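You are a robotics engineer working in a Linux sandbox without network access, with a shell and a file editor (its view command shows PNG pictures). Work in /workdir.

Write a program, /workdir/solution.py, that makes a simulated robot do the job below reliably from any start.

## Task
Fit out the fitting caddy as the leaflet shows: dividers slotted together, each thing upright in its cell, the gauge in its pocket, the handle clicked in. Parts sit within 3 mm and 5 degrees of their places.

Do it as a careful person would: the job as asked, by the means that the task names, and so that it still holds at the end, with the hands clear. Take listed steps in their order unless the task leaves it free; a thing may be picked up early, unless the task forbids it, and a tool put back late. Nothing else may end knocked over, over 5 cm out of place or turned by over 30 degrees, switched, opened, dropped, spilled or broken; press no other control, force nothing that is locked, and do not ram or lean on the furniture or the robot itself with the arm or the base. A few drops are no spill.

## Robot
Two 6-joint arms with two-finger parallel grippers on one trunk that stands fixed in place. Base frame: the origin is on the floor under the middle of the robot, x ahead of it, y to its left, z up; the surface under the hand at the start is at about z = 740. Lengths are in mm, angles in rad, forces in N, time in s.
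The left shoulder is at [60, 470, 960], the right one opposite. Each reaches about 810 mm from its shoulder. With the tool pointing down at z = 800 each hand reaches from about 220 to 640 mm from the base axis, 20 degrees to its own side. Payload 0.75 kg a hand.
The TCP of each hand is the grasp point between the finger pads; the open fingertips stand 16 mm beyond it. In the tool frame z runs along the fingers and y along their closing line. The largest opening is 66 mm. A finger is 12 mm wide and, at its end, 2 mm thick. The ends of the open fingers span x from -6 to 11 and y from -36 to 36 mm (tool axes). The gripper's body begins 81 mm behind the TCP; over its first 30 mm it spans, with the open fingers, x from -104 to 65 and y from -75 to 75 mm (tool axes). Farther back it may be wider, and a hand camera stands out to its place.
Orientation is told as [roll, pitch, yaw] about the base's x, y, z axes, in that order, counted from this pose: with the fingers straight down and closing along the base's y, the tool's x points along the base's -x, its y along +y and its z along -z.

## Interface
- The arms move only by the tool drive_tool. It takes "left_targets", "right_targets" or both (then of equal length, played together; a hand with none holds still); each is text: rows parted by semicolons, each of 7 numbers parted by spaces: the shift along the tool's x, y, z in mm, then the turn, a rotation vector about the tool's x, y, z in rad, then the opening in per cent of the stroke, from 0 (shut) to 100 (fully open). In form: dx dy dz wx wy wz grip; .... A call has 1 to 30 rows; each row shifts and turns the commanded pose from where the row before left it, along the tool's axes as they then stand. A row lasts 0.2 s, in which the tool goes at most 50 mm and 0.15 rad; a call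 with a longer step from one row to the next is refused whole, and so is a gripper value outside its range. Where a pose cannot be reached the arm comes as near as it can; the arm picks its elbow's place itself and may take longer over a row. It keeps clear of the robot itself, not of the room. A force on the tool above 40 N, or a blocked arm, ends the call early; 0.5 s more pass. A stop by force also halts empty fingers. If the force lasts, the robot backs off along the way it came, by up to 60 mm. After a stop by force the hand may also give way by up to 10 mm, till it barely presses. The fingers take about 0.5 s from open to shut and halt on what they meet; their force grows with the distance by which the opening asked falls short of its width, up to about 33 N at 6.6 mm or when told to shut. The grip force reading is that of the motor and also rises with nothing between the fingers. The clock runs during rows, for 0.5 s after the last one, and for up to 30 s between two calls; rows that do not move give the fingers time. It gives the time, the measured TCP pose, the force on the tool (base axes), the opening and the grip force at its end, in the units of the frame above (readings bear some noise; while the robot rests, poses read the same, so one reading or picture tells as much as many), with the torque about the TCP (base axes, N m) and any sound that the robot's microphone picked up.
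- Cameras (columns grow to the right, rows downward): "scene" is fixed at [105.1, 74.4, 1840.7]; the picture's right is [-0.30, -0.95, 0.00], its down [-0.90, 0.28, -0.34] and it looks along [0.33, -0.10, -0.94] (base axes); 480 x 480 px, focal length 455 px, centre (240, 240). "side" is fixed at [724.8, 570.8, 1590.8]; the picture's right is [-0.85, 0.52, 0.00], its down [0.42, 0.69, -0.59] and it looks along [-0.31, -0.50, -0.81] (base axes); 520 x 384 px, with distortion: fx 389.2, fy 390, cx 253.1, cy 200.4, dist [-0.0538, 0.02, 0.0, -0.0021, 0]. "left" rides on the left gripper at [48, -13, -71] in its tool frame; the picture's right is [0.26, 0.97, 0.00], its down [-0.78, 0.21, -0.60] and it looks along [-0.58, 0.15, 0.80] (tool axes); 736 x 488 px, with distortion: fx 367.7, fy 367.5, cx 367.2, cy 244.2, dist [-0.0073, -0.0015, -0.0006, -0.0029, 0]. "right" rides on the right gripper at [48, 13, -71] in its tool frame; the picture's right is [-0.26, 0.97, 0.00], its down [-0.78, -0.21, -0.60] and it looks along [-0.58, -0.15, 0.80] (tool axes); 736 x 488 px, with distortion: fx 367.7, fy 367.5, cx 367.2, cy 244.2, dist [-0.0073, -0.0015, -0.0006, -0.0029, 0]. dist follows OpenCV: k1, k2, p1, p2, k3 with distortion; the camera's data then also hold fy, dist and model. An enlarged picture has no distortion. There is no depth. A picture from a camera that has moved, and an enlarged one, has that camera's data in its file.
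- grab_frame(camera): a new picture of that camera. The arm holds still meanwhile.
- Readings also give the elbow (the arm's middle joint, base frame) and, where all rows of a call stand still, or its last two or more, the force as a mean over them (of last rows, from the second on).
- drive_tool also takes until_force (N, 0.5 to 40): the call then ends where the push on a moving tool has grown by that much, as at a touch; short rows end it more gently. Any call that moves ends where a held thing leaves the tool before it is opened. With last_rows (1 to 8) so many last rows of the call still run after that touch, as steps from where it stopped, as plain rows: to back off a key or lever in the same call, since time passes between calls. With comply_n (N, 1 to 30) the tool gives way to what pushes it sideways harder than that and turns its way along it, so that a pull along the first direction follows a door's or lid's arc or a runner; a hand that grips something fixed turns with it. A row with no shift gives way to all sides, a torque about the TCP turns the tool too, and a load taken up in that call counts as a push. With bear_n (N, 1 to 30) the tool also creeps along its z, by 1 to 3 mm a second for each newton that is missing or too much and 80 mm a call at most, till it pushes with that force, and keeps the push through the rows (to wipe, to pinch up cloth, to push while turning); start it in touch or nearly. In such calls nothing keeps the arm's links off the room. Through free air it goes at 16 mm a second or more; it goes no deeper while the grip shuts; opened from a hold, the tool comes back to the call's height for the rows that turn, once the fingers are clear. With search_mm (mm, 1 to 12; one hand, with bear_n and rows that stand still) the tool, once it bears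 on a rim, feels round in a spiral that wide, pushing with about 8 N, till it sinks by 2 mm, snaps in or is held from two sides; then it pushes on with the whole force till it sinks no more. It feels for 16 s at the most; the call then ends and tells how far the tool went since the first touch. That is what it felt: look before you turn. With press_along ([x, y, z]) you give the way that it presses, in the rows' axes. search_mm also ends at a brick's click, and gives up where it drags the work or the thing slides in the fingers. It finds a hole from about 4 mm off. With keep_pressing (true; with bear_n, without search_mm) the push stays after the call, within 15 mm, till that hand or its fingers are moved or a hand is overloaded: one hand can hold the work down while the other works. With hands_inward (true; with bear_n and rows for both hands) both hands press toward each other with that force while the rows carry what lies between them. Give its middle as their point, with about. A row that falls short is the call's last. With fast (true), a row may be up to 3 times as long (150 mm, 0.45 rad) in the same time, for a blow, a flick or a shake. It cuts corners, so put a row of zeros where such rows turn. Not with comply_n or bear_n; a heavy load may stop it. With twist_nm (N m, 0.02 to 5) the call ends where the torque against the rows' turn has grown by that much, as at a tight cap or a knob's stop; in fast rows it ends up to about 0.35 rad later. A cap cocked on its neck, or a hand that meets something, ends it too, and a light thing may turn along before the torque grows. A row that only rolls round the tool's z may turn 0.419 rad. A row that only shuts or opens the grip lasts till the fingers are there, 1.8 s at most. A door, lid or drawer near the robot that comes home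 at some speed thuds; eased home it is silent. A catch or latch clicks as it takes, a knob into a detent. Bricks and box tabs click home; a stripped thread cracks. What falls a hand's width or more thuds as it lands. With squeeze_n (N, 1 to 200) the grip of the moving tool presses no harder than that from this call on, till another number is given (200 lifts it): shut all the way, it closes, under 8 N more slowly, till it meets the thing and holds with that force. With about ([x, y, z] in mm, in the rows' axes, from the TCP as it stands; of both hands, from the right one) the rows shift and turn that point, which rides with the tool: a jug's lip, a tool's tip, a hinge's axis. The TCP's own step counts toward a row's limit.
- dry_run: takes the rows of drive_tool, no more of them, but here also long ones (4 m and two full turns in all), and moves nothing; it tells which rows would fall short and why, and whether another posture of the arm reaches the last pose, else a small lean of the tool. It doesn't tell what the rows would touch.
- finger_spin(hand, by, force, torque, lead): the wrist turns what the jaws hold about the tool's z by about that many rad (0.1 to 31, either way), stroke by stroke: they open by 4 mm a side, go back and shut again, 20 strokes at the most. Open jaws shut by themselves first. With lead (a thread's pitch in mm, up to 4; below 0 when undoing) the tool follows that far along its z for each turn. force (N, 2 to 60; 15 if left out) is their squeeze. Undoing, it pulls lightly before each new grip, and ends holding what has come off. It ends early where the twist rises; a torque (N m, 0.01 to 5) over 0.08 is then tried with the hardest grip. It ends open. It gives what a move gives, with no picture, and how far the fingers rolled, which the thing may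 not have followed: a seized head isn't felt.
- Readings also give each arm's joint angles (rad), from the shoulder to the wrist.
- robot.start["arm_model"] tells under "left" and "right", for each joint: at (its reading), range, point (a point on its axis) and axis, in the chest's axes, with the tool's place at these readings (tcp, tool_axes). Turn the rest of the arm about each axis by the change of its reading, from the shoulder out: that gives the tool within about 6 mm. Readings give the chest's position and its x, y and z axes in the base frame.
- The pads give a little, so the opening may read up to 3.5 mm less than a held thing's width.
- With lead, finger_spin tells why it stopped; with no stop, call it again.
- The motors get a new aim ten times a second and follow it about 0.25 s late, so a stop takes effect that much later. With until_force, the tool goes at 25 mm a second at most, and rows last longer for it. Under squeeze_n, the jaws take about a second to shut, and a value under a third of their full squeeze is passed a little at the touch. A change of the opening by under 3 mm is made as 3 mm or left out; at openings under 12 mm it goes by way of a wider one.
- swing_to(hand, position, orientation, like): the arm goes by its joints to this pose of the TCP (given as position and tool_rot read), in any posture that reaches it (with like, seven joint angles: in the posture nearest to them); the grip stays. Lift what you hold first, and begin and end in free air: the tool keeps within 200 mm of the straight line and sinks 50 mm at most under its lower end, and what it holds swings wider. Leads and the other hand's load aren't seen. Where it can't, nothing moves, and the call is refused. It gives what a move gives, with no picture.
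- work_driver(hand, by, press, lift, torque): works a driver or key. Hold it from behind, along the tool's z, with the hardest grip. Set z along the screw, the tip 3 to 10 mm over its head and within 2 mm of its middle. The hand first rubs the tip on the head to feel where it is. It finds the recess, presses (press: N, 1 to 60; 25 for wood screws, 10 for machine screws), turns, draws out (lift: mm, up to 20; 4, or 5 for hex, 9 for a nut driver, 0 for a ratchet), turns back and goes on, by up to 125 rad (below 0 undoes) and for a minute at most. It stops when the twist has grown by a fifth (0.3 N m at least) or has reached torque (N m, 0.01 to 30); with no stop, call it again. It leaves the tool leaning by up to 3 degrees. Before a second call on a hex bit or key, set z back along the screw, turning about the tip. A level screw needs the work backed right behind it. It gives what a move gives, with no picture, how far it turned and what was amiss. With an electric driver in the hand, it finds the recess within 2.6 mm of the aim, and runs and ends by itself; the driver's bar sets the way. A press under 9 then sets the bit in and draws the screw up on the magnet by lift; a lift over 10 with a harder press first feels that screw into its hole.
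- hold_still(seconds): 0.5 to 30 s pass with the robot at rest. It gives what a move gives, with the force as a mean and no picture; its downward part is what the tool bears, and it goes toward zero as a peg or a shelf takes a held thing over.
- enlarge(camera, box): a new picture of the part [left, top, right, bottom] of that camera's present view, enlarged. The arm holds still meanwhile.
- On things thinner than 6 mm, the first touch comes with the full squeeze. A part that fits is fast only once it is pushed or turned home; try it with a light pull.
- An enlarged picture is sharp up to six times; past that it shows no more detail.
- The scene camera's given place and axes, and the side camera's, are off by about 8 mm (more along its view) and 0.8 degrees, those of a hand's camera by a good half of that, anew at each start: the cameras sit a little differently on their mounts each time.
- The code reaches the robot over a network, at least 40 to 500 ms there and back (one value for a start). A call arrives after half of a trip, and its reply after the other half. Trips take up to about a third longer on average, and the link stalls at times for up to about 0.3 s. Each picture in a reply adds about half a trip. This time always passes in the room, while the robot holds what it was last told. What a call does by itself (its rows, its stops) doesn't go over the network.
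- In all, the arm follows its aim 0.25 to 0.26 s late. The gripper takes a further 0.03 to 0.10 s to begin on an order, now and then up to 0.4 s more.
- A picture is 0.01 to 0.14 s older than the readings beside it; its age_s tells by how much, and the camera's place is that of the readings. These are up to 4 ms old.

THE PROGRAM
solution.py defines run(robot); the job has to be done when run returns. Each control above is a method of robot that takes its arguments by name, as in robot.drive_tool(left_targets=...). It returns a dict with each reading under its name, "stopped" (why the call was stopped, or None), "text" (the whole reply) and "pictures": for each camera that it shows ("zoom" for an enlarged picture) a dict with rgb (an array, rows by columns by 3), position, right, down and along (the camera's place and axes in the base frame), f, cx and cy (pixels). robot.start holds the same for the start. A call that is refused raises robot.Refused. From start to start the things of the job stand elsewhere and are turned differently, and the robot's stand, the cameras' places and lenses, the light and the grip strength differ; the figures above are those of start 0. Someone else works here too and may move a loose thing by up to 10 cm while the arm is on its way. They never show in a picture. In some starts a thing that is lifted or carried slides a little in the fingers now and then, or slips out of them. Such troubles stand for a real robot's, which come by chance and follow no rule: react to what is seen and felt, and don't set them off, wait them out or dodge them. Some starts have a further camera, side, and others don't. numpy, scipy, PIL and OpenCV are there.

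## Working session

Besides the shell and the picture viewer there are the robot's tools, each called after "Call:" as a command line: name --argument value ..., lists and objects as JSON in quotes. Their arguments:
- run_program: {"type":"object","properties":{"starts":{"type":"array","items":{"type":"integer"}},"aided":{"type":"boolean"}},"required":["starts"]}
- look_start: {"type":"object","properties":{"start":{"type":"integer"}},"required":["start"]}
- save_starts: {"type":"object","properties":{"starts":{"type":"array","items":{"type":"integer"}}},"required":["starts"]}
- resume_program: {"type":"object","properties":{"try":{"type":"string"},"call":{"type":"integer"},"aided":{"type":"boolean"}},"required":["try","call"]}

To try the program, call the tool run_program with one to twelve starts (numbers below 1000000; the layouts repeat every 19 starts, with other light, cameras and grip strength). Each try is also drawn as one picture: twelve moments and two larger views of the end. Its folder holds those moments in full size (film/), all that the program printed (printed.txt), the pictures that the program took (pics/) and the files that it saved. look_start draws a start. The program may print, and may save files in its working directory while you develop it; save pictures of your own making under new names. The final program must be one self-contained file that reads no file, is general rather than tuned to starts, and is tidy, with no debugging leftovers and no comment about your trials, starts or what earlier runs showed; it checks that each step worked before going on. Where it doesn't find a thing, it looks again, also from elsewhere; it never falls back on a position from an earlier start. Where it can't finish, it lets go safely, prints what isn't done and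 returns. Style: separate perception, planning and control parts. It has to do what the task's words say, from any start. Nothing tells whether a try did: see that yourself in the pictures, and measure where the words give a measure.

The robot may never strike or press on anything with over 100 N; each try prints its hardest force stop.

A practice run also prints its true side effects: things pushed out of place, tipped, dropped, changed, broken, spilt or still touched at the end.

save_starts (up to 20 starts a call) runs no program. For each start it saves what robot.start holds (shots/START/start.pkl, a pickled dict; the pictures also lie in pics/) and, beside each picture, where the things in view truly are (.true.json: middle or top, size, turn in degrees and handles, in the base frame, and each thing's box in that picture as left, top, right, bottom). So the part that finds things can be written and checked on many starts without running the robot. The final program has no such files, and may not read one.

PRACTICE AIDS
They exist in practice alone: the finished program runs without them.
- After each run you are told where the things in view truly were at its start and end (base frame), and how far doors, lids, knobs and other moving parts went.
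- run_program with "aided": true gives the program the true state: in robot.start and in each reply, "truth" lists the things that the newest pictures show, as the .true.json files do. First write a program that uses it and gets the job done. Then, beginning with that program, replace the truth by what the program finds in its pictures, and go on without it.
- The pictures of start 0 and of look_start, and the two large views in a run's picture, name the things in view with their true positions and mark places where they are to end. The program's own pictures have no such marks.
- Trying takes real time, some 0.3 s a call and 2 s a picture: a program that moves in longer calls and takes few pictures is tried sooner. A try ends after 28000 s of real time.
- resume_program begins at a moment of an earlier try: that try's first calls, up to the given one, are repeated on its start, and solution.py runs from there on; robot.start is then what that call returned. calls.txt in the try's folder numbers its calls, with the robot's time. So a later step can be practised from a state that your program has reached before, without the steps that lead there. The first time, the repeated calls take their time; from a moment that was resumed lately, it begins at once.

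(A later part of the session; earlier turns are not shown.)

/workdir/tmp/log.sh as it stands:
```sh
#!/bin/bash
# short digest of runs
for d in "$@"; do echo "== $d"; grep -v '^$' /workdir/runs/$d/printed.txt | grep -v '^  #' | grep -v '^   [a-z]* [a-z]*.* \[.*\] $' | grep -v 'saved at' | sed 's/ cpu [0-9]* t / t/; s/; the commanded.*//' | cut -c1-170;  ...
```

```bash
cd /workdir; tmp/log.sh 032_start57 | grep -A40 '^pin pot' | head -30; for s in 59 60 61 62 64 66; do tmp/log.sh 032_start$s | grep -v 'direct cost\|HANDOVER\|press \|^{\|INSPECT' ; done
```

```text
== 032_start59
UNDONE [] calls 732 t 1266 real 1561 cpu 158
== 032_start60
Trying again: the black reel is not where it should be.
REVIEW c259
   found black reel None [332. -99. 740.] x [ 1. -0.  0.] z [0. 0. 1.] tilt 0 moved ?
UNDONE [] calls 932 t 1760 real 2061 cpu 209
== 032_start61
   STOP 592 stopped in row 11 (right hand): the held thing left the tool
Trying again: the right arm was stopped: stopped in row 11 (right hand): the held thing left the tool
REVIEW c595
   found pincushion None [ 628. -176.  760.] x [-0.01 -0.06 -1.  ] z [ 0.39  0.92 -0.06] tilt 93 moved ?
MEETING pincushion right cost 5.3 [310.   0. 921.] yaw 30 pads [ 0.  0. 34.] z [ 0.  0. -1.] 2s
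   STOP 808 stopped in row 11 (left hand): the held thing left the tool
Trying again: the left arm was stopped: stopped in row 11 (left hand): the held thing left the tool
REVIEW c810
   found chalk box None [360. -44. 740.] x [0.97 0.24 0.  ] z [0. 0. 1.] tilt 0 moved ?
UNDONE [] calls 1014 t 1832 real 2234 cpu 265
== 032_start62
UNDONE [] calls 726 t 1331 real 1616 cpu 151
== 032_start64
UNDONE [] calls 864 t 1685 real 1961 cpu 185
== 032_start66
   STOP 204 stopped in row 6 (right hand): the held thing left the tool
Trying again: the right arm was stopped: stopped in row 6 (right hand): the held thing left the tool
REVIEW c206
   found black reel None [ 383. -260.  756.] x [ 0.12  0.02 -0.99] z [ 0.2  -0.98  0.01] tilt 90 moved ?
   found grey reel None [ 469. -334.  740.] x [ 1. -0.  0.] z [0. 0. 1.] tilt 0 moved 12
MEETING black reel right cost 1.8 [310.   0. 908.] yaw 30 pads [ 0.  0. 41.] z [ 0.  0. -1.] 2s
UNDONE [] calls 937 t 1683 real 2050 cpu 249
```

```bash
cd /workdir; wc -l lib/*.py; cat tmp/log.sh; ls runs/032_start57 | head -50; wc runs/032_start57/printed.txt
```

```text
   211 lib/arm.py
    90 lib/base.py
   107 lib/dbg.py
    50 lib/dev.py
    28 lib/drop.py
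   229 lib/eyes.py
   172 lib/find.py
   291 lib/fit.py
   138 lib/geom.py
   469 lib/job.py
   132 lib/kin.py
   212 lib/parts.py
   339 lib/plan.py
    42 lib/rec.py
   154 lib/solids.py
  2664 total
#!/bin/bash
# short digest of runs
for d in "$@"; do echo "== $d"; grep -v '^$' /workdir/runs/$d/printed.txt | grep -v '^  #' | grep -v '^   [a-z]* [a-z]*.* \[.*\] $' | grep -v 'saved at' | sed 's/ cpu [0-9]* t / t/; s/; the commanded.*//' | cut -c1-170; done
calls.txt
dbg
film
film.png
looks.pkl
pics
printed.txt
rec.pkl
solution.py
state_133.pkl
state_15.pkl
state_168.pkl
state_204.pkl
state_240.pkl
state_270.pkl
state_306.pkl
state_356.pkl
state_389.pkl
state_418.pkl
state_449.pkl
state_479.pkl
state_510.pkl
state_539.pkl
state_576.pkl
state_589.pkl
state_599.pkl
state_609.pkl
state_61.pkl
state_619.pkl
state_629.pkl
state_639.pkl
state_649.pkl
state_95.pkl
 1379  2864 15678 runs/032_start57/printed.txt
```

```bash
cd /workdir; cat lib/job.py
```

```text
from plan import *

# ======================================================================================
# The job: skills made of looking, planning and moving, and the order in which they are used.
# ======================================================================================

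HOVER = 45.0
SCOUTED = [(x, y) for y in (0, 220, 440) for x in (330, 560)]      # on an arm's own side


def misplacement(part, goal):
    """The twist from the nearest twin of the goal to the part, in that twin's axes."""
    local = inv(goal) @ part.T
    yaw = yaw_of(local)
    twin = upright(0, 0, 0, yaw - (wrap(yaw, part.period) if part.period else 0))
    return twist_between(np.eye(4), inv(twin) @ local)


def righted(part):
    """The pose that a part takes between the fingers if it only leans."""
    held = part.parent is not None and not isinstance(part.parent, Part)
    return part.T if held or lying(part.T) else upright(*part.p, yaw_of(part.T))


class Skills:
    def __init__(self, robot):
        self.link, self.kit = Link(robot), Kit()
        self.arms = [Arm(self.link, name) for name in ('left', 'right')]
        self.eyes = Eyes(self.link, self.kit, self.arms)
        self.planner = Planner(self.kit, self.eyes)
        self.rack_drawn = 0.0

    def holder(self, part):
        return next((arm for arm in self.arms if arm.held is part), None)

    def parking(self, arm):
        return arm.kinematics.inverse(leaning(-0.5 * arm.side, 0, (170, 475 * arm.side, 1120)))

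    def park(self, arm):
        if abs(arm.q - self.parking(arm)).max() > 0.1:
            self.travel(arm, self.parking(arm))

    def travel(self, arm, goal):
        other = self.planner.other(arm)
        free = other.held or self.planner.apart(arm, goal, arm.hand_at(goal), (other.hand, other.limbs)) > 60
        legs = self.planner.route(arm, goal) if free else None
        if legs is None and not other.held and abs(other.q - self.parking(other)).max() > 0.1:
            way_out = self.planner.route(other, self.parking(other))
            if way_out is not None:
                other.run(way_out)
                legs = self.planner.route(arm, goal)
        if legs is None:
            raise Trouble(f'no free way for the {arm.name} hand')
        arm.run(legs)

    def reach(self, arm, goal):
        """Travel with an empty hand, open so that its camera sees."""
        arm.opening = STROKE
        self.travel(arm, goal)

    def see(self, arm, part, observer=None, loose=1.0):
        if self.holder(part):
            hand = part.parent
            freedom = spread([1, 0.4, 1], [1, 1.2, 0.7], hand.T[:3, :3], hand.p - part.p)
        else:
            freedom = freedom_at_rest(part)
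        if not self.eyes.look(arm, part, observer, loose * freedom):
            raise Trouble(f'the {part.name} is not where it should be')

    def approach(self, arm, part, grip):
        """Look at the part from above, lower the open fingers to it, and look again."""
        def goal():
            return righted(part) @ grip

        giver = self.holder(part)
        self.reach(arm, arm.joints_for(above(goal(), HOVER)))
        try:
            self.see(arm, part, giver, 2.0 if giver else 1.0)
        except Trouble:
            if not giver:
                self.eyes.refute(part)
            raise
        arm.opening = self.planner.opening(arm, part, goal(), part.play[0])
        arm.glide(above(goal(), 25))
        if not arm.lower(goal()):
            raise Trouble(f'the fingers landed on something at the {part.name}')
        for _ in range(3):
            arm.settle(arm.joints_for(goal()), [PADS], 1.3, 3)
            self.see(arm, part, giver, 0.6)
            if norm(apply(arm.hand.T, PADS) - apply(goal(), PADS)) < 2.2:
                break

    def grasp(self, arm, part, grip):
        self.approach(arm, part, grip)
        if lying(part.T) and isinstance(part, Plate):
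            arm.glide(shift(0, 0, -5) @ arm.hand.T, 2.0, False)     # till the fingertips bear on what it lies on
        arm.set_opening(0, part.squeeze)
        part.T = righted(part)
        if not arm.grips(part):
            raise Trouble(f'the fingers did not shut on the {part.name}')

    def take(self, arm, part, grip):
        giver = self.holder(part)
        self.grasp(arm, part, grip)
        part.ride(arm.hand)
        # The fingers have centred the part, and turned it flat between them.
        part.set_local(nudged(inv(grip), twist_between(inv(grip), part.local) * [1, 0, 1, 0, 1, 0]))
        arm.held = part
        if giver:
            giver.held = None
            giver.set_opening(giver.gap + 20)
            giver.glide(giver.hand.T @ shift(0, 0, -60))
        else:
            arm.rise(HOVER)

    def hand_over(self, giver, part):
        """Hold the part out upright, and take it from above with the other hand; tell whether there is a way to."""
        way = self.planner.meeting(giver, part)
        if way.arm:
            self.travel(giver, giver.joints_for(way.goal @ inv(part.local)))
            part.T = part.T @ way.start
            self.take(way.arm, part, way.grip)
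            self.park(giver)
        return way.arm is not None

    def let_go(self, arm, support):
        part, arm.held = arm.held, None
        part.ride(support)
        arm.set_opening(self.planner.opening(arm, part, arm.hand.T, 20))

    def slide_rack(self, distance):
        """Slide the rack along itself, by the plate in it that is easiest to reach."""
        rack = self.kit.rack
        way, plate = min(((self.planner.cheapest(plate, righted(plate), None), plate) for plate in self.eyes.family(rack)[1:]),
                         key=lambda option: option[0].cost + option[1].p[0] / 100)
        if way.arm is None:
            raise Trouble('the rack is out of reach')
        plate.T, arm = way.start, way.arm
        self.grasp(arm, plate, way.grip)
        before = rack.p
        rack.ride(arm.hand)
        try:
            arm.glide(shift(*(distance * rack.T[:3, 1] + 1.5 * Z)) @ arm.hand.T, 4.0, False)
        finally:
            rack.ride(None)
            rack.T = upright(*rack.p[:2], TABLE, yaw_of(rack.T))
            self.rack_drawn += (rack.p - before) @ rack.T[:3, 1]
        arm.set_opening(plate.width + plate.play[0])
        arm.rise(HOVER)
        self.see(arm, rack, loose=2.0)

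    def bring(self, arm, part, T):
        """Carry the held part to T, and have the other hand watch; tell that hand, if it can."""
        self.travel(arm, arm.joints_for(T @ inv(part.local)))
        observer = self.planner.other(arm)
        view = self.planner.viewpoint(observer, part, shift(0, 0, TABLE + FLOOR - T[2, 3]) @ T)
        if view is None:
            return None
        if view is not observer.q:
            self.reach(observer, view)
        return observer

    def set_down(self, arm, part, support, place):
        """Stand a thing at its place in the caddy, or (with no support) on the table."""
        def goal():
            return support.T @ place if support else place

        def hand_for(height):
            return shift(0, 0, height) @ goal() @ inv(part.local)

        foot = [part.local[:3, 3]]
        observer = self.bring(arm, part, shift(0, 0, 65 if support else 40) @ goal())
        self.see(arm, part, observer, 2.0)
        arm.glide(hand_for(36))
        arm.settle(arm.joints_for(hand_for(36)), foot, 2.0, 4)
        if not arm.lower(hand_for(5)):
            raise Trouble(f'the {part.name} caught on something')
        self.see(arm, part, observer)
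        for _ in range(5):
            if support:
                arm.settle(arm.joints_for(hand_for(5)), foot, 0.8, 4)
            arm.glide(hand_for(-1), 3.0, False)
            self.see(arm, part, observer)
            miss = misplacement(part, goal())
            if not support or (norm(miss[:2]) < 1.5 and abs(miss[5]) < 2.5 * DEG):
                break
            arm.glide(hand_for(5), 3.0)
        self.let_go(arm, support)
        part.T = upright(*part.p[:2], goal()[2, 3], yaw_of(part.T))
        arm.rise(HOVER)
        self.see(arm, part, observer)

    def slot_in(self, arm, part, place):
        """Put a plate or the handle in by one end first. That end gropes for its slot short of its
        place and is pushed home, which lines up the other; this sways a little as it comes down."""
        caddy = self.kit.caddy
        end = np.sign((arm.kinematics.shoulder - caddy.p) @ (caddy.T @ place)[:3, 0])
        tips = np.array([[end * part.tip, 0, 0], [-end * part.tip, 0, 0]])

        def part_at(height, slant, along, aside=0.0, sway=0.0):
            tip = tips[0] + [end * along, aside, RIM + height - place[2, 3]]
            return caddy.T @ place @ pose(turn((Y * end * slant + Z * sway) / (2 * part.tip)), tip) @ shift(*-tips[0])

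        def hand_for(*stage):
            return part_at(*stage) @ inv(part.local)

        def measure(loose=1.0):
            """For both ends: how far they are along the slot, beside it, and above the rim."""
            self.see(arm, part, observer, loose)
            return (apply(inv(caddy.T @ place) @ part.T, tips) - tips) * [end, 1, 1] + [0, 0, place[2, 3] - RIM]

        def move_through(stages):
            arm.trace(between(arm.hand.T, hand_for(*stages[0]), 1.5) + [hand_for(*stage) for stage in stages[1:]])

        observer = self.bring(arm, part, part_at(40, 9, 0))
        ends = measure(2.0)
        for _ in range(10):
            if ends[:, 2].max() < -2.5:
                break
            if ends[0, 2] < -2.5:
                sways = 2.0 * np.sin(np.arange(14) * np.pi / 2) * (np.arange(14) < 12)
                move_through(np.c_[np.linspace((-5, 9, part.setback, 0), (-11, 2, part.setback, 0), 14), sways])
            else:
                poised = (4, 9, -part.setback)
                arm.glide(hand_for(*poised))
                for _ in range(3):
                    arm.settle(arm.joints_for(hand_for(*poised)), apply(part.local, tips), 0.7)
                    if abs(measure()[:, :2] - [-part.setback, 0]).max() < 1.1:
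                        break
                stages = np.linspace((0, 9, -part.setback, 0), (-6, 10, -part.setback, 0), 22)
                phase = np.arange(18) * 2 * np.pi / 4.5
                stages[2:20, 2:] += np.c_[np.cos(phase), np.sin(phase)] * np.linspace(0.3, 1, 18)[:, None] * part.groping
                move_through(stages)
            ends = measure()
        else:
            raise Trouble(f'the {part.name} does not go in')
        arm.lower(hand_for(place[2, 3] - RIM - 1.5, 0, 0), False)
        measure()
        self.let_go(arm, caddy)
        arm.rise(HOVER)
        self.see(arm, part, observer, 2.0)

    def click_in(self):
        """Set the fingertips astride the handle's bar, and press ever harder until it clicks."""
        handle = self.kit.handle
        arm, grip = self.planner.astride(handle)
        self.approach(arm, handle, grip)
        arm.set_opening(handle.width / 2 + 1, handle.squeeze)
        arm.glide(above(handle.T @ grip, -11), 2.0, False)
        touch = arm.q
        for force in range(6, 40, 5):
            arm.press(touch, -force * Z)
            if self.link.clicked:
                break
        arm.press(touch, 0 * Z)
        arm.rise(HOVER)
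        if not self.link.clicked:
            raise Trouble('the handle has not clicked')

    def put_aside(self, arm):
        """Let go of the held part on a free spot of the table, or else on what lies under it."""
        part = arm.held
        with contextlib.suppress(Trouble):
            for spot in self.planner.free_spots(part)[:1]:
                goals = (self.planner.nearest_twin(arm, part, spot @ rest) for rest in (np.eye(4), part.rests[-1]))
                for goal in [goal for goal in goals if goal is not None][:1]:
                    self.travel(arm, arm.joints_for(shift(0, 0, HOVER) @ goal @ inv(part.local)))
        with contextlib.suppress(Trouble):
            arm.lower(shift(0, 0, TABLE - corners(part)[:, 2].min()) @ arm.hand.T, False)
        self.let_go(arm, None)
        self.eyes.forget(part)
        arm.rise(HOVER)


class Job(Skills):
    def __init__(self, robot):
        super().__init__(robot)
        self.troubled = False

    def insist(self, step, done, tries=9):
        """Repeat the step until it is done, and recover from trouble in between; tell whether it is."""
        for _ in range(tries):
            try:
                if self.troubled:
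                    self.recover()
                if done():
                    return True
                step()
            except Hopeless as trouble:
                print(f'Giving up a step: {trouble}.')
                break
            except Trouble as trouble:
                print(f'Trying again: {trouble}.')
                self.troubled = True
        return done()

    def once(self, step):
        """Get through the step once without trouble."""
        passed = []
        return self.insist(lambda: passed.append(step()), lambda: bool(passed), 3)

    def survey(self):
        for arm in self.arms:
            arm.swing(self.parking(arm))
            self.eyes.calibrate(arm)
        views = self.eyes.overhead_views()
        self.eyes.find(self.eyes.missing(), views)
        if not self.eyes.known:
            raise Trouble('nothing is seen on the table')
        self.eyes.level_overhead(views)
        self.eyes.register()
        self.planner.table = ConvexHull(np.vstack([corners(part)[:, :2] for part in self.eyes.standing()]))

    def review(self):
        """Get the free arms out of the way and look at everything anew from above."""
        for arm in self.arms:
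            if not arm.held:
                self.park(arm)
        views = self.eyes.overhead_views()
        self.eyes.confirm(views)
        self.eyes.find(self.eyes.missing(), views)

    def seek(self, part):
        """Look for a missing part from above, and then through the hands' cameras."""
        self.review()
        for arm, (x, y) in itertools.product(self.arms, SCOUTED):
            if part in self.eyes.known:
                return
            viewpoint = None if arm.held else self.planner.overview(arm, np.array([x, y * arm.side, TABLE]))
            if viewpoint is not None:
                self.reach(arm, viewpoint)
                view = self.eyes.view(arm.name)
                self.eyes.locate(arm, view, np.linalg.cholesky(arm.doubt))
                self.eyes.find(part.chain()[-1:], [view])
        if part not in self.eyes.known:
            raise Hopeless(f'the {part.name} was not found')

    def recover(self):
        """After trouble: get the hands free, and find out where everything is."""
        for arm in self.arms:
            if arm.held is self.kit.handle and self.link.clicked:
                self.let_go(arm, self.kit.caddy)
            if arm.held and not arm.grips(arm.held):
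                self.eyes.forget(arm.held)
                arm.held = None
            if not arm.held and arm.opening < 1:
                arm.set_opening(arm.gap + 10)
            if arm.hand.p[2] < TABLE + 160:
                arm.rise(min(HOVER, TABLE + 170 - arm.hand.p[2]))
            if arm.overturned:
                arm.rise(2 * HOVER)
                arm.swing(arm.q)
        self.troubled = False
        self.review()

    def seated(self, part):
        if part.parent is not self.kit.caddy or part not in self.eyes.known:
            return False
        miss = misplacement(part, self.kit.caddy.T @ part.place)
        off = norm(miss[:3] + np.cross(miss[3:], part.height / 2 * Z))
        return off < (6 if part is self.kit.handle else 2.2) and norm(miss[3:]) < 4.5 * DEG

    def in_place(self, part):
        if part is self.kit.handle:
            return part.parent is self.kit.caddy and self.link.clicked
        return self.seated(part) and part in self.eyes.measured

    def move_part(self, part):
        """One carry: to the part's place, or to a spot from where it gets there better."""
        part.T = righted(part)
        if part.parent is self.kit.rack:
            distance = self.planner.rack_slide(part)
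            if distance:
                self.slide_rack(distance)
        way, direct = self.planner.next_transfer(part)
        if way.arm is None:
            self.eyes.refute(part)
            raise Trouble(f'no hand can take the {part.name} where it seems to be')
        part.T, to_caddy = way.start, inv(self.kit.caddy.T)
        self.link.clicked &= part is not self.kit.handle
        self.take(way.arm, part, way.grip)
        if direct:
            self.place(way.arm, part, to_caddy @ way.goal)
        elif way.goal is not None:
            self.set_down(way.arm, part, None, way.goal)

    def carry_on(self, arm, part):
        """Bring a held part to its place; if this grip can't, pass it on or put it down."""
        caddy = self.kit.caddy
        goal = self.planner.nearest_twin(arm, part, caddy.T @ part.place)
        if goal is not None:
            self.place(arm, part, inv(caddy.T) @ goal)
        elif not self.hand_over(arm, part):
            self.put_aside(arm)

    def place(self, arm, part, place):
        if part in self.kit.things:
            self.set_down(arm, part, self.kit.caddy, place)
        else:
            self.slot_in(arm, part, place)

    def advance(self, part):
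        """Do what comes next for this part."""
        caddy = self.kit.caddy
        if caddy not in self.eyes.known or part not in self.eyes.known:
            self.seek(part if caddy in self.eyes.known else caddy)
        elif self.holder(part):
            self.carry_on(self.holder(part), part)
        elif part is self.kit.handle and self.seated(part):
            self.click_in()
        else:
            if not self.eyes.glance():
                self.review()
            if part in self.eyes.known:
                self.move_part(part)

    def fit(self, parts):
        """Bring the parts to their places, as far as that can be done."""
        for part in parts:
            self.insist(lambda: self.advance(part), lambda: self.in_place(part))
            for arm in self.arms:
                if arm.held:
                    self.once(lambda: arm.held and self.put_aside(arm))
            if part in self.kit.dividers and not self.in_place(part):
                raise Hopeless('the other parts depend on the dividers')

    def inspect(self):
        """Measure what is in the caddy, with both hands' cameras."""
        watchers = []
        self.withdraw()
        for arm in self.arms:
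            viewpoint = self.planner.overview(arm, self.kit.caddy.p + 40 * Z)
            if viewpoint is not None:
                self.reach(arm, viewpoint)
                watchers.append(arm)
        for part in self.eyes.inspect(watchers):
            self.eyes.forget(part)

    def withdraw(self):
        for arm in self.arms:
            self.park(arm)

    def work(self):
        if not self.once(self.survey):
            return
        for part in self.eyes.missing():
            self.insist(lambda: self.seek(part), lambda: part in self.eyes.known, 2)
        self.assemble()

    def assemble(self):
        kit = self.kit
        self.fit(kit.dividers + kit.things)
        self.once(self.inspect)
        self.fit(kit.things)
        self.insist(lambda: self.slide_rack(-self.rack_drawn), lambda: abs(self.rack_drawn) < 30, 3)
        self.fit([kit.gauge, kit.handle])
        self.once(self.inspect)
        self.fit(kit.things + [kit.gauge, kit.handle])


def run(robot):
    job = Job(robot)
    try:
        job.work()
    except Hopeless as trouble:
        print(f'Stopping: {trouble}.')
    job.once(job.withdraw)
    undone = [part.name for part in job.kit.steps if not job.in_place(part)]
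    print(f'Not in place: {", ".join(undone)}.' if undone else 'The caddy is fitted out.')
```

```bash
cd /workdir; bash tmp/log.sh 032_start57 | tail -60
```

```text
== 032_start57
long divider 1 left direct cost 1.1 lean 0 [-15.   0.  20.] t6
long divider 2 left direct cost 1.6 lean 12 [-15.   0.  20.] t123
short divider 1 left direct cost 0.8 lean 0 [ 0.  0. 20.] t188
short divider 2 left direct cost 1.5 lean 12 [ 0.  0. 20.] t271
short divider 3 left direct cost 3.9 lean 21 [-48.   0.  20.] t342
black reel right direct cost 3.0 lean 28 [ 3.  0. 42.] t417
blue reel right direct cost 1.2 lean 21 [ 2.  0. 41.] t503
grey reel right direct cost 0.7 lean 12 [ 1.  0. 41.] t558
REVIEW c307
   found chalk box None [ 495. -159.  740.] x [0.99 0.16 0.  ] z [0. 0. 1.] tilt 0 moved 93
white reel right direct cost 0.5 lean 0 [ 0.  0. 41.] t644
red reel right direct cost 1.3 lean 21 [ 2.  0. 41.] t750
purple reel right direct cost 0.6 lean 12 [ 1.  0. 41.] t815
needle case right direct cost 0.5 lean 0 [ 0.  0. 40.] t869
button pot right direct cost 1.0 lean 0 [ 0.  0. 36.] t932
pincushion right direct cost 3.5 lean 12 [ 0.  0. 34.] t987
yellow pot right direct cost 2.0 lean 12 [ 1.  0. 33.] t1052
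chalk box right direct cost 2.0 lean 0 [ 0.  0. 36.] t1106
Trying again: no hand can take the pin pot where it seems to be.
REVIEW c578
   found pin pot None [ 860. -124.  758.] x [ 0.02  0.   -1.  ] z [ 0.95 -0.32  0.02] tilt 89 moved ?
Trying again: no hand can take the pin pot where it seems to be.
REVIEW c590
   found pin pot None [ 875. -192.  758.] x [ 0.02  0.01 -1.  ] z [0.16 0.99 0.02] tilt 89 moved ?
Trying again: no hand can take the pin pot where it seems to be.
REVIEW c600
   found pin pot None [ 858. -189.  758.] x [ 0.04  0.01 -1.  ] z [0.28 0.96 0.02] tilt 89 moved ?
Trying again: no hand can take the pin pot where it seems to be.
REVIEW c610
   found pin pot None [ 863. -172.  758.] x [ 0.02  0.02 -1.  ] z [0.23 0.97 0.02] tilt 89 moved ?
Trying again: no hand can take the pin pot where it seems to be.
REVIEW c620
   found pin pot None [ 886. -132.  758.] x [-0.02 -0.01 -1.  ] z [-0.96  0.29  0.02] tilt 89 moved ?
Trying again: no hand can take the pin pot where it seems to be.
REVIEW c630
   found pin pot None [ 879. -172.  758.] x [ 0.01  0.01 -1.  ] z [0.13 0.99 0.01] tilt 89 moved ?
Trying again: no hand can take the pin pot where it seems to be.
REVIEW c640
   found pin pot None [ 887. -233.  758.] x [ 0.03 -0.03 -1.  ] z [-0.42 -0.91  0.02] tilt 89 moved ?
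END too many tries
{'swing_to': (2, 3), 'grab_frame': (125, 170), 'enlarge': (173, 261), 'drive_tool': (349, 937)}
UNDONE ['pin pot', 'gauge', 'handle'] calls 649 t 1217 real 1699 cpu 282
```

View /workdir/runs/032_start57/film.png

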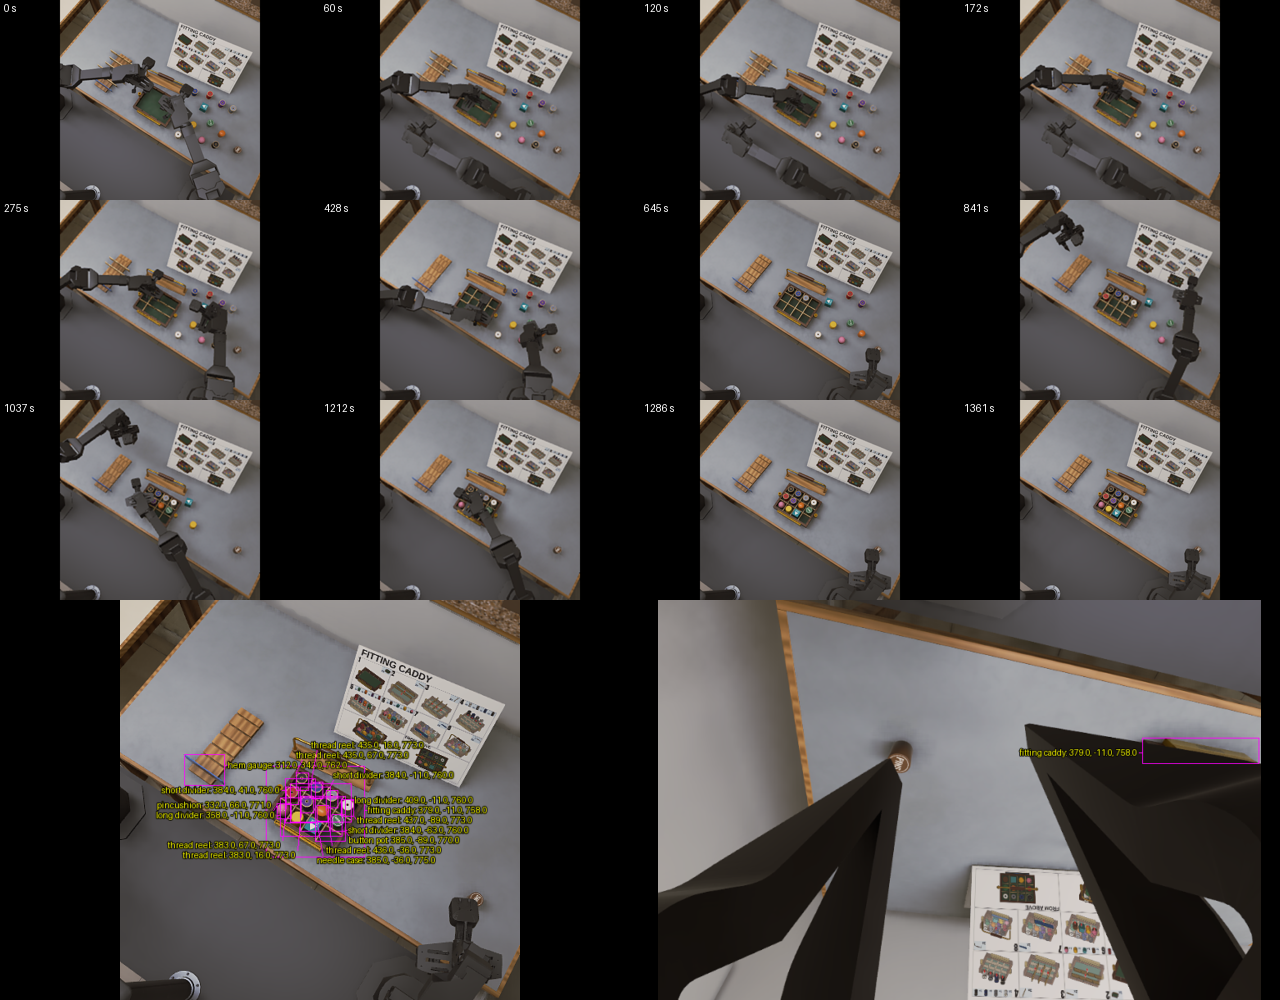

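```bash
cd /workdir; cat lib/plan.py
```

```text
from eyes import *

# ======================================================================================
# Planning: room for the hand, grips, routes, and where the other hand watches from.
# ======================================================================================

PADS = np.array([3.5, 0, 9])            # where the fingers bear on a thing, in the tool's frame
LEANS = np.array([0, 12, -12, 21, -21, 28, 35, 41]) * DEG
MEETING_PLACES = [upright(x, y, TABLE + 215, yaw * DEG)         # where one hand may hold a part out to the other
                  for x in (310, 380) for y in (-90, 0, 90) for yaw in range(0, 360, 30)]
LEAFLET = np.array([-np.sin(60 * DEG), 0, np.cos(60 * DEG)])    # the normal of its leaning face
CRUISING_ROOM = 36.0                    # the soft arms stray this far at the most while they travel
HANDING_OVER = 3.0                      # what it costs to pass a thing on by way of the table

# `start` and `goal` are the twins of the part's poses for which the grip holds.
Transfer = collections.namedtuple('Transfer', 'cost arm grip start goal')


@functools.lru_cache(maxsize=None)
def hand_points(gap, side):
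    """Points on the hand, and the room that each should keep for what isn't known of its turn."""
    clouds = [along_edges(solid.points, 4 if solid.material == 'finger' else 16) for solid in hand_solids(gap, side)]
    points = np.vstack(clouds)
    points = points[np.unique((points / 2.5).round(), axis=0, return_index=True)[1]]
    return points, 0.05 * np.maximum(-points[:, 2], 0)


def leaning(yaw, lean, point=(0, 0, 0)):
    """The hand with its pads at the point, turned by the yaw, its fingers leaning toward +x."""
    R = turn(Z * yaw) @ turn(-Y * lean) @ DOWN
    return pose(R, point - R @ PADS)


def twins(part, T):
    """The poses in which the part looks as it does at T."""
    return [T @ upright(0, 0, 0, yaw) for yaw in np.arange(0, 2 * np.pi - 0.01, part.period or 15 * DEG)]


class Planner:
    def __init__(self, kit, eyes):
        self.kit, self.eyes, self.arms = kit, eyes, eyes.arms
        self.table = None                   # an outline within which there surely is table

    def other(self, arm):
        return self.arms[1 - self.arms.index(arm)]

    def obstacles(self, arm, without=None):
        parts = [part for part in self.eyes.known if part is not without and arm.hand not in part.chain()]
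        return parts + [PLATFORM] + [self.other(arm).hand] * (self.other(arm).held is not None)

    def room(self, points, margins, bodies, reach, limit=25.0):
        """The least distance of the points from the bodies, the table and the leaflet, which may
        stand just behind the handle's stand or behind x = reach."""
        foot = np.array([max(reach + 35, self.kit.stand.p[0] + 60), 0, TABLE])
        behind = np.maximum((points - foot) @ LEAFLET, points[:, 2] - 1015)
        least = min(limit, (np.minimum(points[:, 2] - TABLE, behind) - margins).min())
        low, high = points.min(0), points.max(0)
        for body in bodies:
            centre = apply(body.T, body.centre)
            if norm(centre - np.clip(centre, low, high)) > body.radius + least + 8:
                continue
            near = norm(points - centre, axis=1) < body.radius + least + margins
            if isinstance(body, Part):
                near &= points[:, 2] < corners(body)[:, 2].max() + least + margins
            if near.any():
                least = min(least, (body.distance(points[near]) - margins[near]).min())
        return least

    def hand_room(self, arm, T, gap, bodies, reach, limit=25.0):
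        points, margins = hand_points(round(gap), arm.side)
        return self.room(apply(T, points), margins, bodies, reach, limit)

    def pose_cost(self, arm, T, gap, bodies):
        """How awkward it is to have the hand there; infinite where it can't be."""
        if arm.kinematics.ease(arm.kinematics.inverse(T)) < -0.05:
            return np.inf
        q = arm.joints_for(T)
        ease = min(arm.kinematics.ease(q), arm.kinematics.ease(arm.joints_for(shift(0, 0, 50) @ T)) + 0.03)
        room = self.hand_room(arm, T, gap, bodies, T[0, 3], 12.0) if ease > 0.05 else -1
        if room < 0:
            return np.inf
        return (max(0.3 - ease, 0) / 0.12) ** 2 + (4 / (room + 1)) ** 2 + 0.3 * q[FOREARM] ** 2 + 0.12 * q[ROLL] ** 2

    def opening(self, arm, part, T, play):
        """How wide the fingers may stand around the part, with the hand at T."""
        bodies = self.obstacles(arm, part)
        gaps = np.minimum(part.breadth(inv(part.T) @ T) + np.linspace(play, 5, 7), STROKE)
        return next((gap for gap in gaps if self.hand_room(arm, T, gap, bodies, T[0, 3]) > 1.5), gaps[-1])

    def nearest_twin(self, arm, part, goal):
        """The twin of the goal to which the hand brings the held part most easily, if it can."""
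        bodies = self.obstacles(arm)
        cost, _, twin = min(((self.pose_cost(arm, T @ inv(part.local), part.width + part.play[1], bodies),
                              norm(rotvec((inv(part.T) @ T)[:3, :3])), T) for T in twins(part, goal)), key=lambda option: option[:2])
        return twin if np.isfinite(cost) else None

    def astride(self, handle):
        """The arm that best presses on the handle's bar, and its pose just above that in the handle's frame."""
        options = [((lean / (25 * DEG)) ** 2 + (roll / (15 * DEG)) ** 2, arm,
                    twin @ pose(turn(X * roll), BAR * Z) @ leaning(0, lean, 24 * Z))
                   for arm in self.arms for twin in twins(handle, np.eye(4)) for lean in LEANS for roll in (0, 15 * DEG, -15 * DEG)]
        cost, arm, grip = min(((cost + self.pose_cost(arm, handle.T @ grip, STROKE, self.obstacles(arm, handle)), arm, grip)
                               for cost, arm, grip in options), key=lambda option: option[0])
        if np.isinf(cost):
            raise Trouble('the handle is out of reach')
        return arm, grip

    def grips(self, part, places):
        """Poses of the hand in the frame of the upright part, each with its cost."""
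        return [((np.hypot(lean, roll) / (25 * DEG)) ** 2 + abs(x) / 40 + 1.5 * (depth < max(part.grip_depths)),
                 pose(turn(X * roll), (x, 0, part.grip_height)) @ leaning(0, lean) @ shift(0, 0, depth))
                for lean, x, roll, depth in itertools.product(LEANS, places, part.grip_rolls, part.grip_depths)]

    def side_grips(self, part):
        """The same for a part that lies; the fingertips stop just above what it lies on."""
        options = []
        for (x, z, yaw), lean in itertools.product(part.side_grips, LEANS):
            hand = leaning(yaw, lean)
            hand[2, 3] -= apply(hand, hand_points(STROKE, 1)[0])[:, 2].min() + min(part.width / 2 - 2, 12)
            options.append(((lean / (20 * DEG)) ** 2 + abs(x) / 40, pose(turn(X * np.pi / 2), (x, 0, z)) @ hand))
        return options

    def easiest(self, arm, part, T, grip, play, bodies):
        """The twin of the pose T at which the grip is least awkward, with its cost first."""
        return min(((self.pose_cost(arm, twin @ grip, part.breadth(grip) + play, bodies), twin) for twin in twins(part, T)),
                   key=lambda option: option[0])

    def transfer(self, arm, part, start, goal, bound=np.inf):
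        """The best way, if any costs less than the bound, for this arm to bring the part from the
        start to the goal (None: only to take hold of it)."""
        bodies, best = self.obstacles(arm, part), Transfer(bound, None, None, None, None)
        cramped = part.parent is self.kit.caddy or lying(start)
        stops = [(start, part.play[int(cramped)])] + [(goal, part.play[1])] * (goal is not None)
        grips = self.side_grips(part) if lying(start) else self.grips(part, part.grip_places)
        for cost, grip in sorted(grips, key=lambda option: option[0]):
            ends = [None, None]
            for k, (T, play) in reversed(list(enumerate(stops))):
                if cost < best.cost:
                    extra, ends[k] = self.easiest(arm, part, T, grip, play, bodies)
                    cost += extra
            if cost < best.cost:
                best = Transfer(cost, arm, grip, *ends)
        return best

    def cheapest(self, part, start, goal, bound=np.inf):
        best = Transfer(bound, None, None, None, None)
        for arm in sorted(self.arms, key=lambda arm: norm(arm.kinematics.shoulder - start[:3, 3])):
            best = min(best, self.transfer(arm, part, start, goal, best.cost), key=lambda way: way.cost)
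        return best

    def next_transfer(self, part):
        """Straight to the part's place (True); else to a spot on the table where it is taken anew,
        or, for a part that lies, only into the air."""
        if lying(part.T):
            return self.cheapest(part, part.T, None), False
        goal = self.kit.caddy.T @ part.place
        best, direct = self.cheapest(part, part.T, goal), True
        if part in self.kit.things and best.cost > HANDING_OVER + 2:
            for spot in self.free_spots(part)[:3 if np.isfinite(best.cost) else 6]:
                second = self.cheapest(part, spot, goal, best.cost - HANDING_OVER)
                if second.arm:
                    first = self.cheapest(part, part.T, spot, best.cost - HANDING_OVER - second.cost)
                    if first.arm:
                        best, direct = first._replace(cost=first.cost + second.cost + HANDING_OVER), False
        return best, direct

    def onward_grips(self, giver, part):
        """The best grips for the other hand on a part that the giver holds. If that hand can't bring it to
        its place either, it is to keep out at one end, so that the giver can take the part back."""
        taker, options = self.other(giver), []
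        bodies, holder = self.obstacles(giver), Body('hand', giver.hand.solids, inv(part.local))
        points, margins = hand_points(round(min(part.width + part.play[0], STROKE)), taker.side)
        for cost, grip in self.grips(part, {*part.grip_places, *(x for x, _, _ in part.side_grips)}):
            onward = self.easiest(taker, part, self.kit.caddy.T @ part.place, grip, part.play[1], bodies)[0]
            cost += min(onward, 30 - min(abs(apply(grip, -100 * Z)[0]), 110) / 8)
            for twin in twins(part, np.eye(4)):
                room = (holder.distance(apply(twin @ grip, points)) - margins).min()
                if room > 2:
                    options.append((cost + (8 / room) ** 2, twin, grip))
        return sorted(options, key=lambda option: option[0])[:80]

    def meeting(self, giver, part):
        """Where the giver best holds the part out (as `goal`), and how the other hand takes it there
        (`start` is the twin, in the part's frame, for which the grip holds)."""
        taker, bodies, best = self.other(giver), self.obstacles(giver), Transfer(np.inf, None, None, None, None)
        options = self.onward_grips(giver, part)
        for place in MEETING_PLACES:
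            T = place @ shift(0, 0, -part.grip_height)
            hand = T @ inv(part.local)
            holding = self.pose_cost(giver, hand, giver.gap, bodies)
            for cost, twin, grip in options:
                if holding + cost >= best.cost:
                    break
                taking = T @ twin @ grip
                cost += holding + self.pose_cost(taker, taking, STROKE, bodies)
                if cost < best.cost:
                    limbs = Body('arm', giver.limb_solids(giver.joints_for(hand)))
                    if self.apart(taker, taker.joints_for(taking), taking, [limbs]) > 50:
                        best = Transfer(cost, taker, grip, twin, T)
        return best

    def rack_slide(self, plate):
        """How far the rack has to slide along itself, toward the robot, to bring the plate well within reach."""
        rack, best = self.kit.rack, (np.inf, 0)
        home, others = rack.T, [body for body in self.obstacles(self.arms[0]) if rack not in body.chain()]
        for distance in np.array([0, 25, 45, 65, 90]) * -np.sign(home[0, 1]):
            rack.T = home @ shift(0, distance, 0)
            outline = np.vstack([along_edges(corners(part), 15) for part in self.eyes.family(rack)[1:]])
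            if distance and min(body.distance(outline).min() for body in others) < 6:
                break
            cost = self.cheapest(plate, plate.T, self.kit.caddy.T @ plate.place).cost
            best = min(best, (cost + (abs(distance) / 30 + 2) * (distance != 0), distance))
            if best[0] < abs(distance) / 30 + 3:
                break
        rack.T = home
        return best[1]

    def free_spots(self, part):
        """Poses on the table with room around them, first those that both arms reach best."""
        grid = np.array(list(itertools.product(range(240, 560, 15), range(-300, 300, 15), [TABLE + 4])), float)
        room = np.min([body.distance(grid) for body in self.obstacles(self.arms[0], part)], axis=0)
        edges = self.table.equations
        on_table = (grid[:, :2] @ edges[:, :2].T + edges[:, 2]).max(1) < -15
        reach = np.max([norm(grid - arm.kinematics.shoulder, axis=1) for arm in self.arms], axis=0)
        cost, spots = np.where(on_table & (room > part.length / 2 + 17), reach - 1.2 * np.minimum(room, 60), np.inf), []
        while np.isfinite(cost.min()) and len(spots) < 6:
            x, y, _ = point = grid[cost.argmin()]
            spots += [upright(x, y, TABLE, yaw_of(self.kit.caddy.T))]
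            cost[norm(grid - point, axis=1) < 40] = np.inf
        return spots

    def route(self, arm, goal):
        """Legs of joint angles that take the hand, and what it holds, clear of everything to the goal."""
        kinematics, other = arm.kinematics, self.other(arm)
        points, margins = hand_points(round(max(arm.gap, arm.opening)), arm.side)
        if arm.held:
            cloud = apply(inv(arm.hand.T), along_edges(corners(arm.held), 15))
            points, margins = np.vstack([points, cloud]), np.r_[margins, 0.04 * norm(cloud, axis=1)]
        ends = [arm.q, goal]
        errors = [arm.error.predict(q)[0] for q in ends]
        reach = max(kinematics.forward(q)[0, 3] for q in ends)
        bodies, best = self.obstacles(arm), (-np.inf, None)

        def room(q, share):
            T = nudged(kinematics.forward(q), errors[0] + share * (errors[1] - errors[0]))
            return min(self.room(apply(T, points), margins, bodies, reach, CRUISING_ROOM), self.apart(arm, q, T, (other.hand, other.limbs)) - 5)

        low = min(kinematics.forward(q)[2, 3] for q in ends)
        for lift, tuck in itertools.product((0, 25, 50, 80, 120, 170, 240), (0, 120)):
            raised = [[lifted(kinematics, q, z) for z in np.linspace(0, max(low + lift - kinematics.forward(q)[2, 3], 0), 6)]
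                      for q in ends]
            way = blend(kinematics, raised[0][-1], raised[1][-1], tuck)
            if min(kinematics.ease(q) for q in raised[0] + raised[1] + way) < min(0, *map(kinematics.ease, ends)) - 1e-6:
                continue
            least = min(room(q, k / len(way)) for k, q in enumerate(way))
            if least > best[0] + 2:
                best = (least, [leg for leg in (raised[0], way, raised[1][::-1]) if abs(leg[0] - leg[-1]).max() > 1e-3])
            if least > CRUISING_ROOM - 2:
                break
        return best[1] if best[0] > 12 else None

    def apart(self, arm, q, T, bodies):
        """The distance between the arm, at these joints with its hand at T, and the other arm's bodies."""
        elbow, wrist = arm.kinematics.links(q)[1][[ELBOW, WRIST]]
        points = np.vstack([apply(T, hand_points(STROKE, arm.side)[0][::12]), np.linspace(elbow, wrist, 8)])
        margins = np.r_[np.zeros(len(points) - 8), np.full(8, 45)]
        return min((body.distance(points) - margins).min() for body in bodies)

    def aimed(self, arm, target, azimuth, elevation, distance):
        """Joint angles at which the arm's camera sees the target between its open fingers."""
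        mount = arm.camera.local
        ray = turn(Z * azimuth) @ turn(-Y * elevation) @ -X
        R = Rotation.align_vectors([ray, np.cross(Z, ray)], [mount[:3, :3] @ window(arm), Y], [np.inf, 1])[0].as_matrix()
        return arm.joints_for(pose(R, target - distance * ray - R @ mount[:3, 3]))

    def clear(self, arm, q, other_bodies):
        T = arm.hand_at(q)
        return (arm.kinematics.ease(q) > 0.1 and self.hand_room(arm, T, STROKE, self.obstacles(arm), 0) > 20
                and self.apart(arm, q, T, other_bodies) > 70)

    def overview(self, arm, target):
        """Joint angles for a steep look at the target from the arm's own side, if there are any."""
        other, home = self.other(arm), arm.kinematics.shoulder - target
        for elevation, distance, aside in itertools.product((62, 52, 42), (340, 420), (0, -25, 25)):
            q = self.aimed(arm, target, np.arctan2(home[1], home[0]) + aside * DEG * arm.side, elevation * DEG, distance)
            if self.clear(arm, q, (other.hand, other.limbs)):
                return q
        return None

    def viewpoint(self, observer, part, T):
        """Joint angles from which the observer sees the caddy and the held part well, once that is at T."""
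        worker, stages = self.other(observer), []
        for height in (12, 75):
            hand = shift(0, 0, height) @ T @ inv(part.local)
            stages += [Body('hand', worker.hand.solids, hand), Body('arm', worker.limb_solids(worker.joints_for(hand)))]
        marks = [apply(shift(0, 0, 25) @ T @ inv(part.T), along_edges(corners(part, 1), 25)),
                 along_edges(corners(self.kit.caddy)[1::2], 25)]
        target = (2 * marks[0].mean(0) + marks[1].mean(0)) / 3
        options = [observer.q] + [self.aimed(observer, target, azimuth * DEG * observer.side, elevation * DEG, distance)
                                  for azimuth in range(54, 200, 18) for elevation, distance in ((33, 440), (45, 420), (58, 400))]
        best = (-np.inf, None)
        for q in options:
            hand = Body('hand', hand_solids(STROKE, observer.side), observer.hand_at(q))
            camera = hand.T @ observer.camera.local
            eye, ray = camera[:3, 3], unit(target - camera[:3, 3])
            if ray @ camera[:3, :3] @ window(observer) < 0.96 or norm(eye - target) > 520 or not self.clear(observer, q, stages):
                continue
            seen = [np.mean(cast(stages[:2] + [hand] + hiding, eye, unit(points - eye))[0] > norm(points - eye, axis=1))
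                    for points, hiding in zip(marks, (self.obstacles(worker, part), []))]
            across = abs(ray @ T[:3, 1]) if part.radius > 60 else 0.55
            worth = seen[0] + 0.6 * seen[1] - 0.3 * abs(ray[2]) - 0.8 * (across - 0.55) ** 2 + 0.1 * (q is observer.q)
            best = max(best, (worth, q), key=lambda option: option[0])
        return best[1]


def window(arm):
    """The line of sight between the open fingers, in the camera's frame."""
    return unit([-0.09 * arm.side, 0.12, 1])


def lifted(kinematics, q, height):
    """The joints for the same pose higher up, drawn back as far as the arm's length demands."""
    T, wrist = kinematics.forward(q), kinematics.links(q)[1][WRIST] - kinematics.shoulder
    level = np.sqrt(max(max(norm(wrist), 590) ** 2 - (wrist[2] + height) ** 2, 0))
    back = max(norm(wrist[:2]) - level, 0) * unit(wrist[:2])
    return kinematics.inverse(shift(*-back, height) @ T)


def blend(kinematics, a, b, tuck):
    """From joints a to joints b, starting and stopping gently: the wrist goes straight, or bowed
    toward the shoulder by `tuck`, while its own joints turn evenly."""
    start, end = (kinematics.links(q)[1][WRIST] for q in (a, b))
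    inward = unit((kinematics.shoulder - (start + end) / 2) * (X + Y))
    count = int(max(norm(end - start) / 26, abs(b - a).max() / 0.09)) + 2
    way = []
    for share in (1 - np.cos(np.linspace(0, np.pi, count + 1))) / 2:
        wrist = start + share * (end - start) + inward * tuck * 4 * share * (1 - share)
        way.append(np.r_[kinematics.inverse(pose(DOWN, wrist - kinematics.HAND * Z))[:3], (a + share * (b - a))[3:]])
    return way
```

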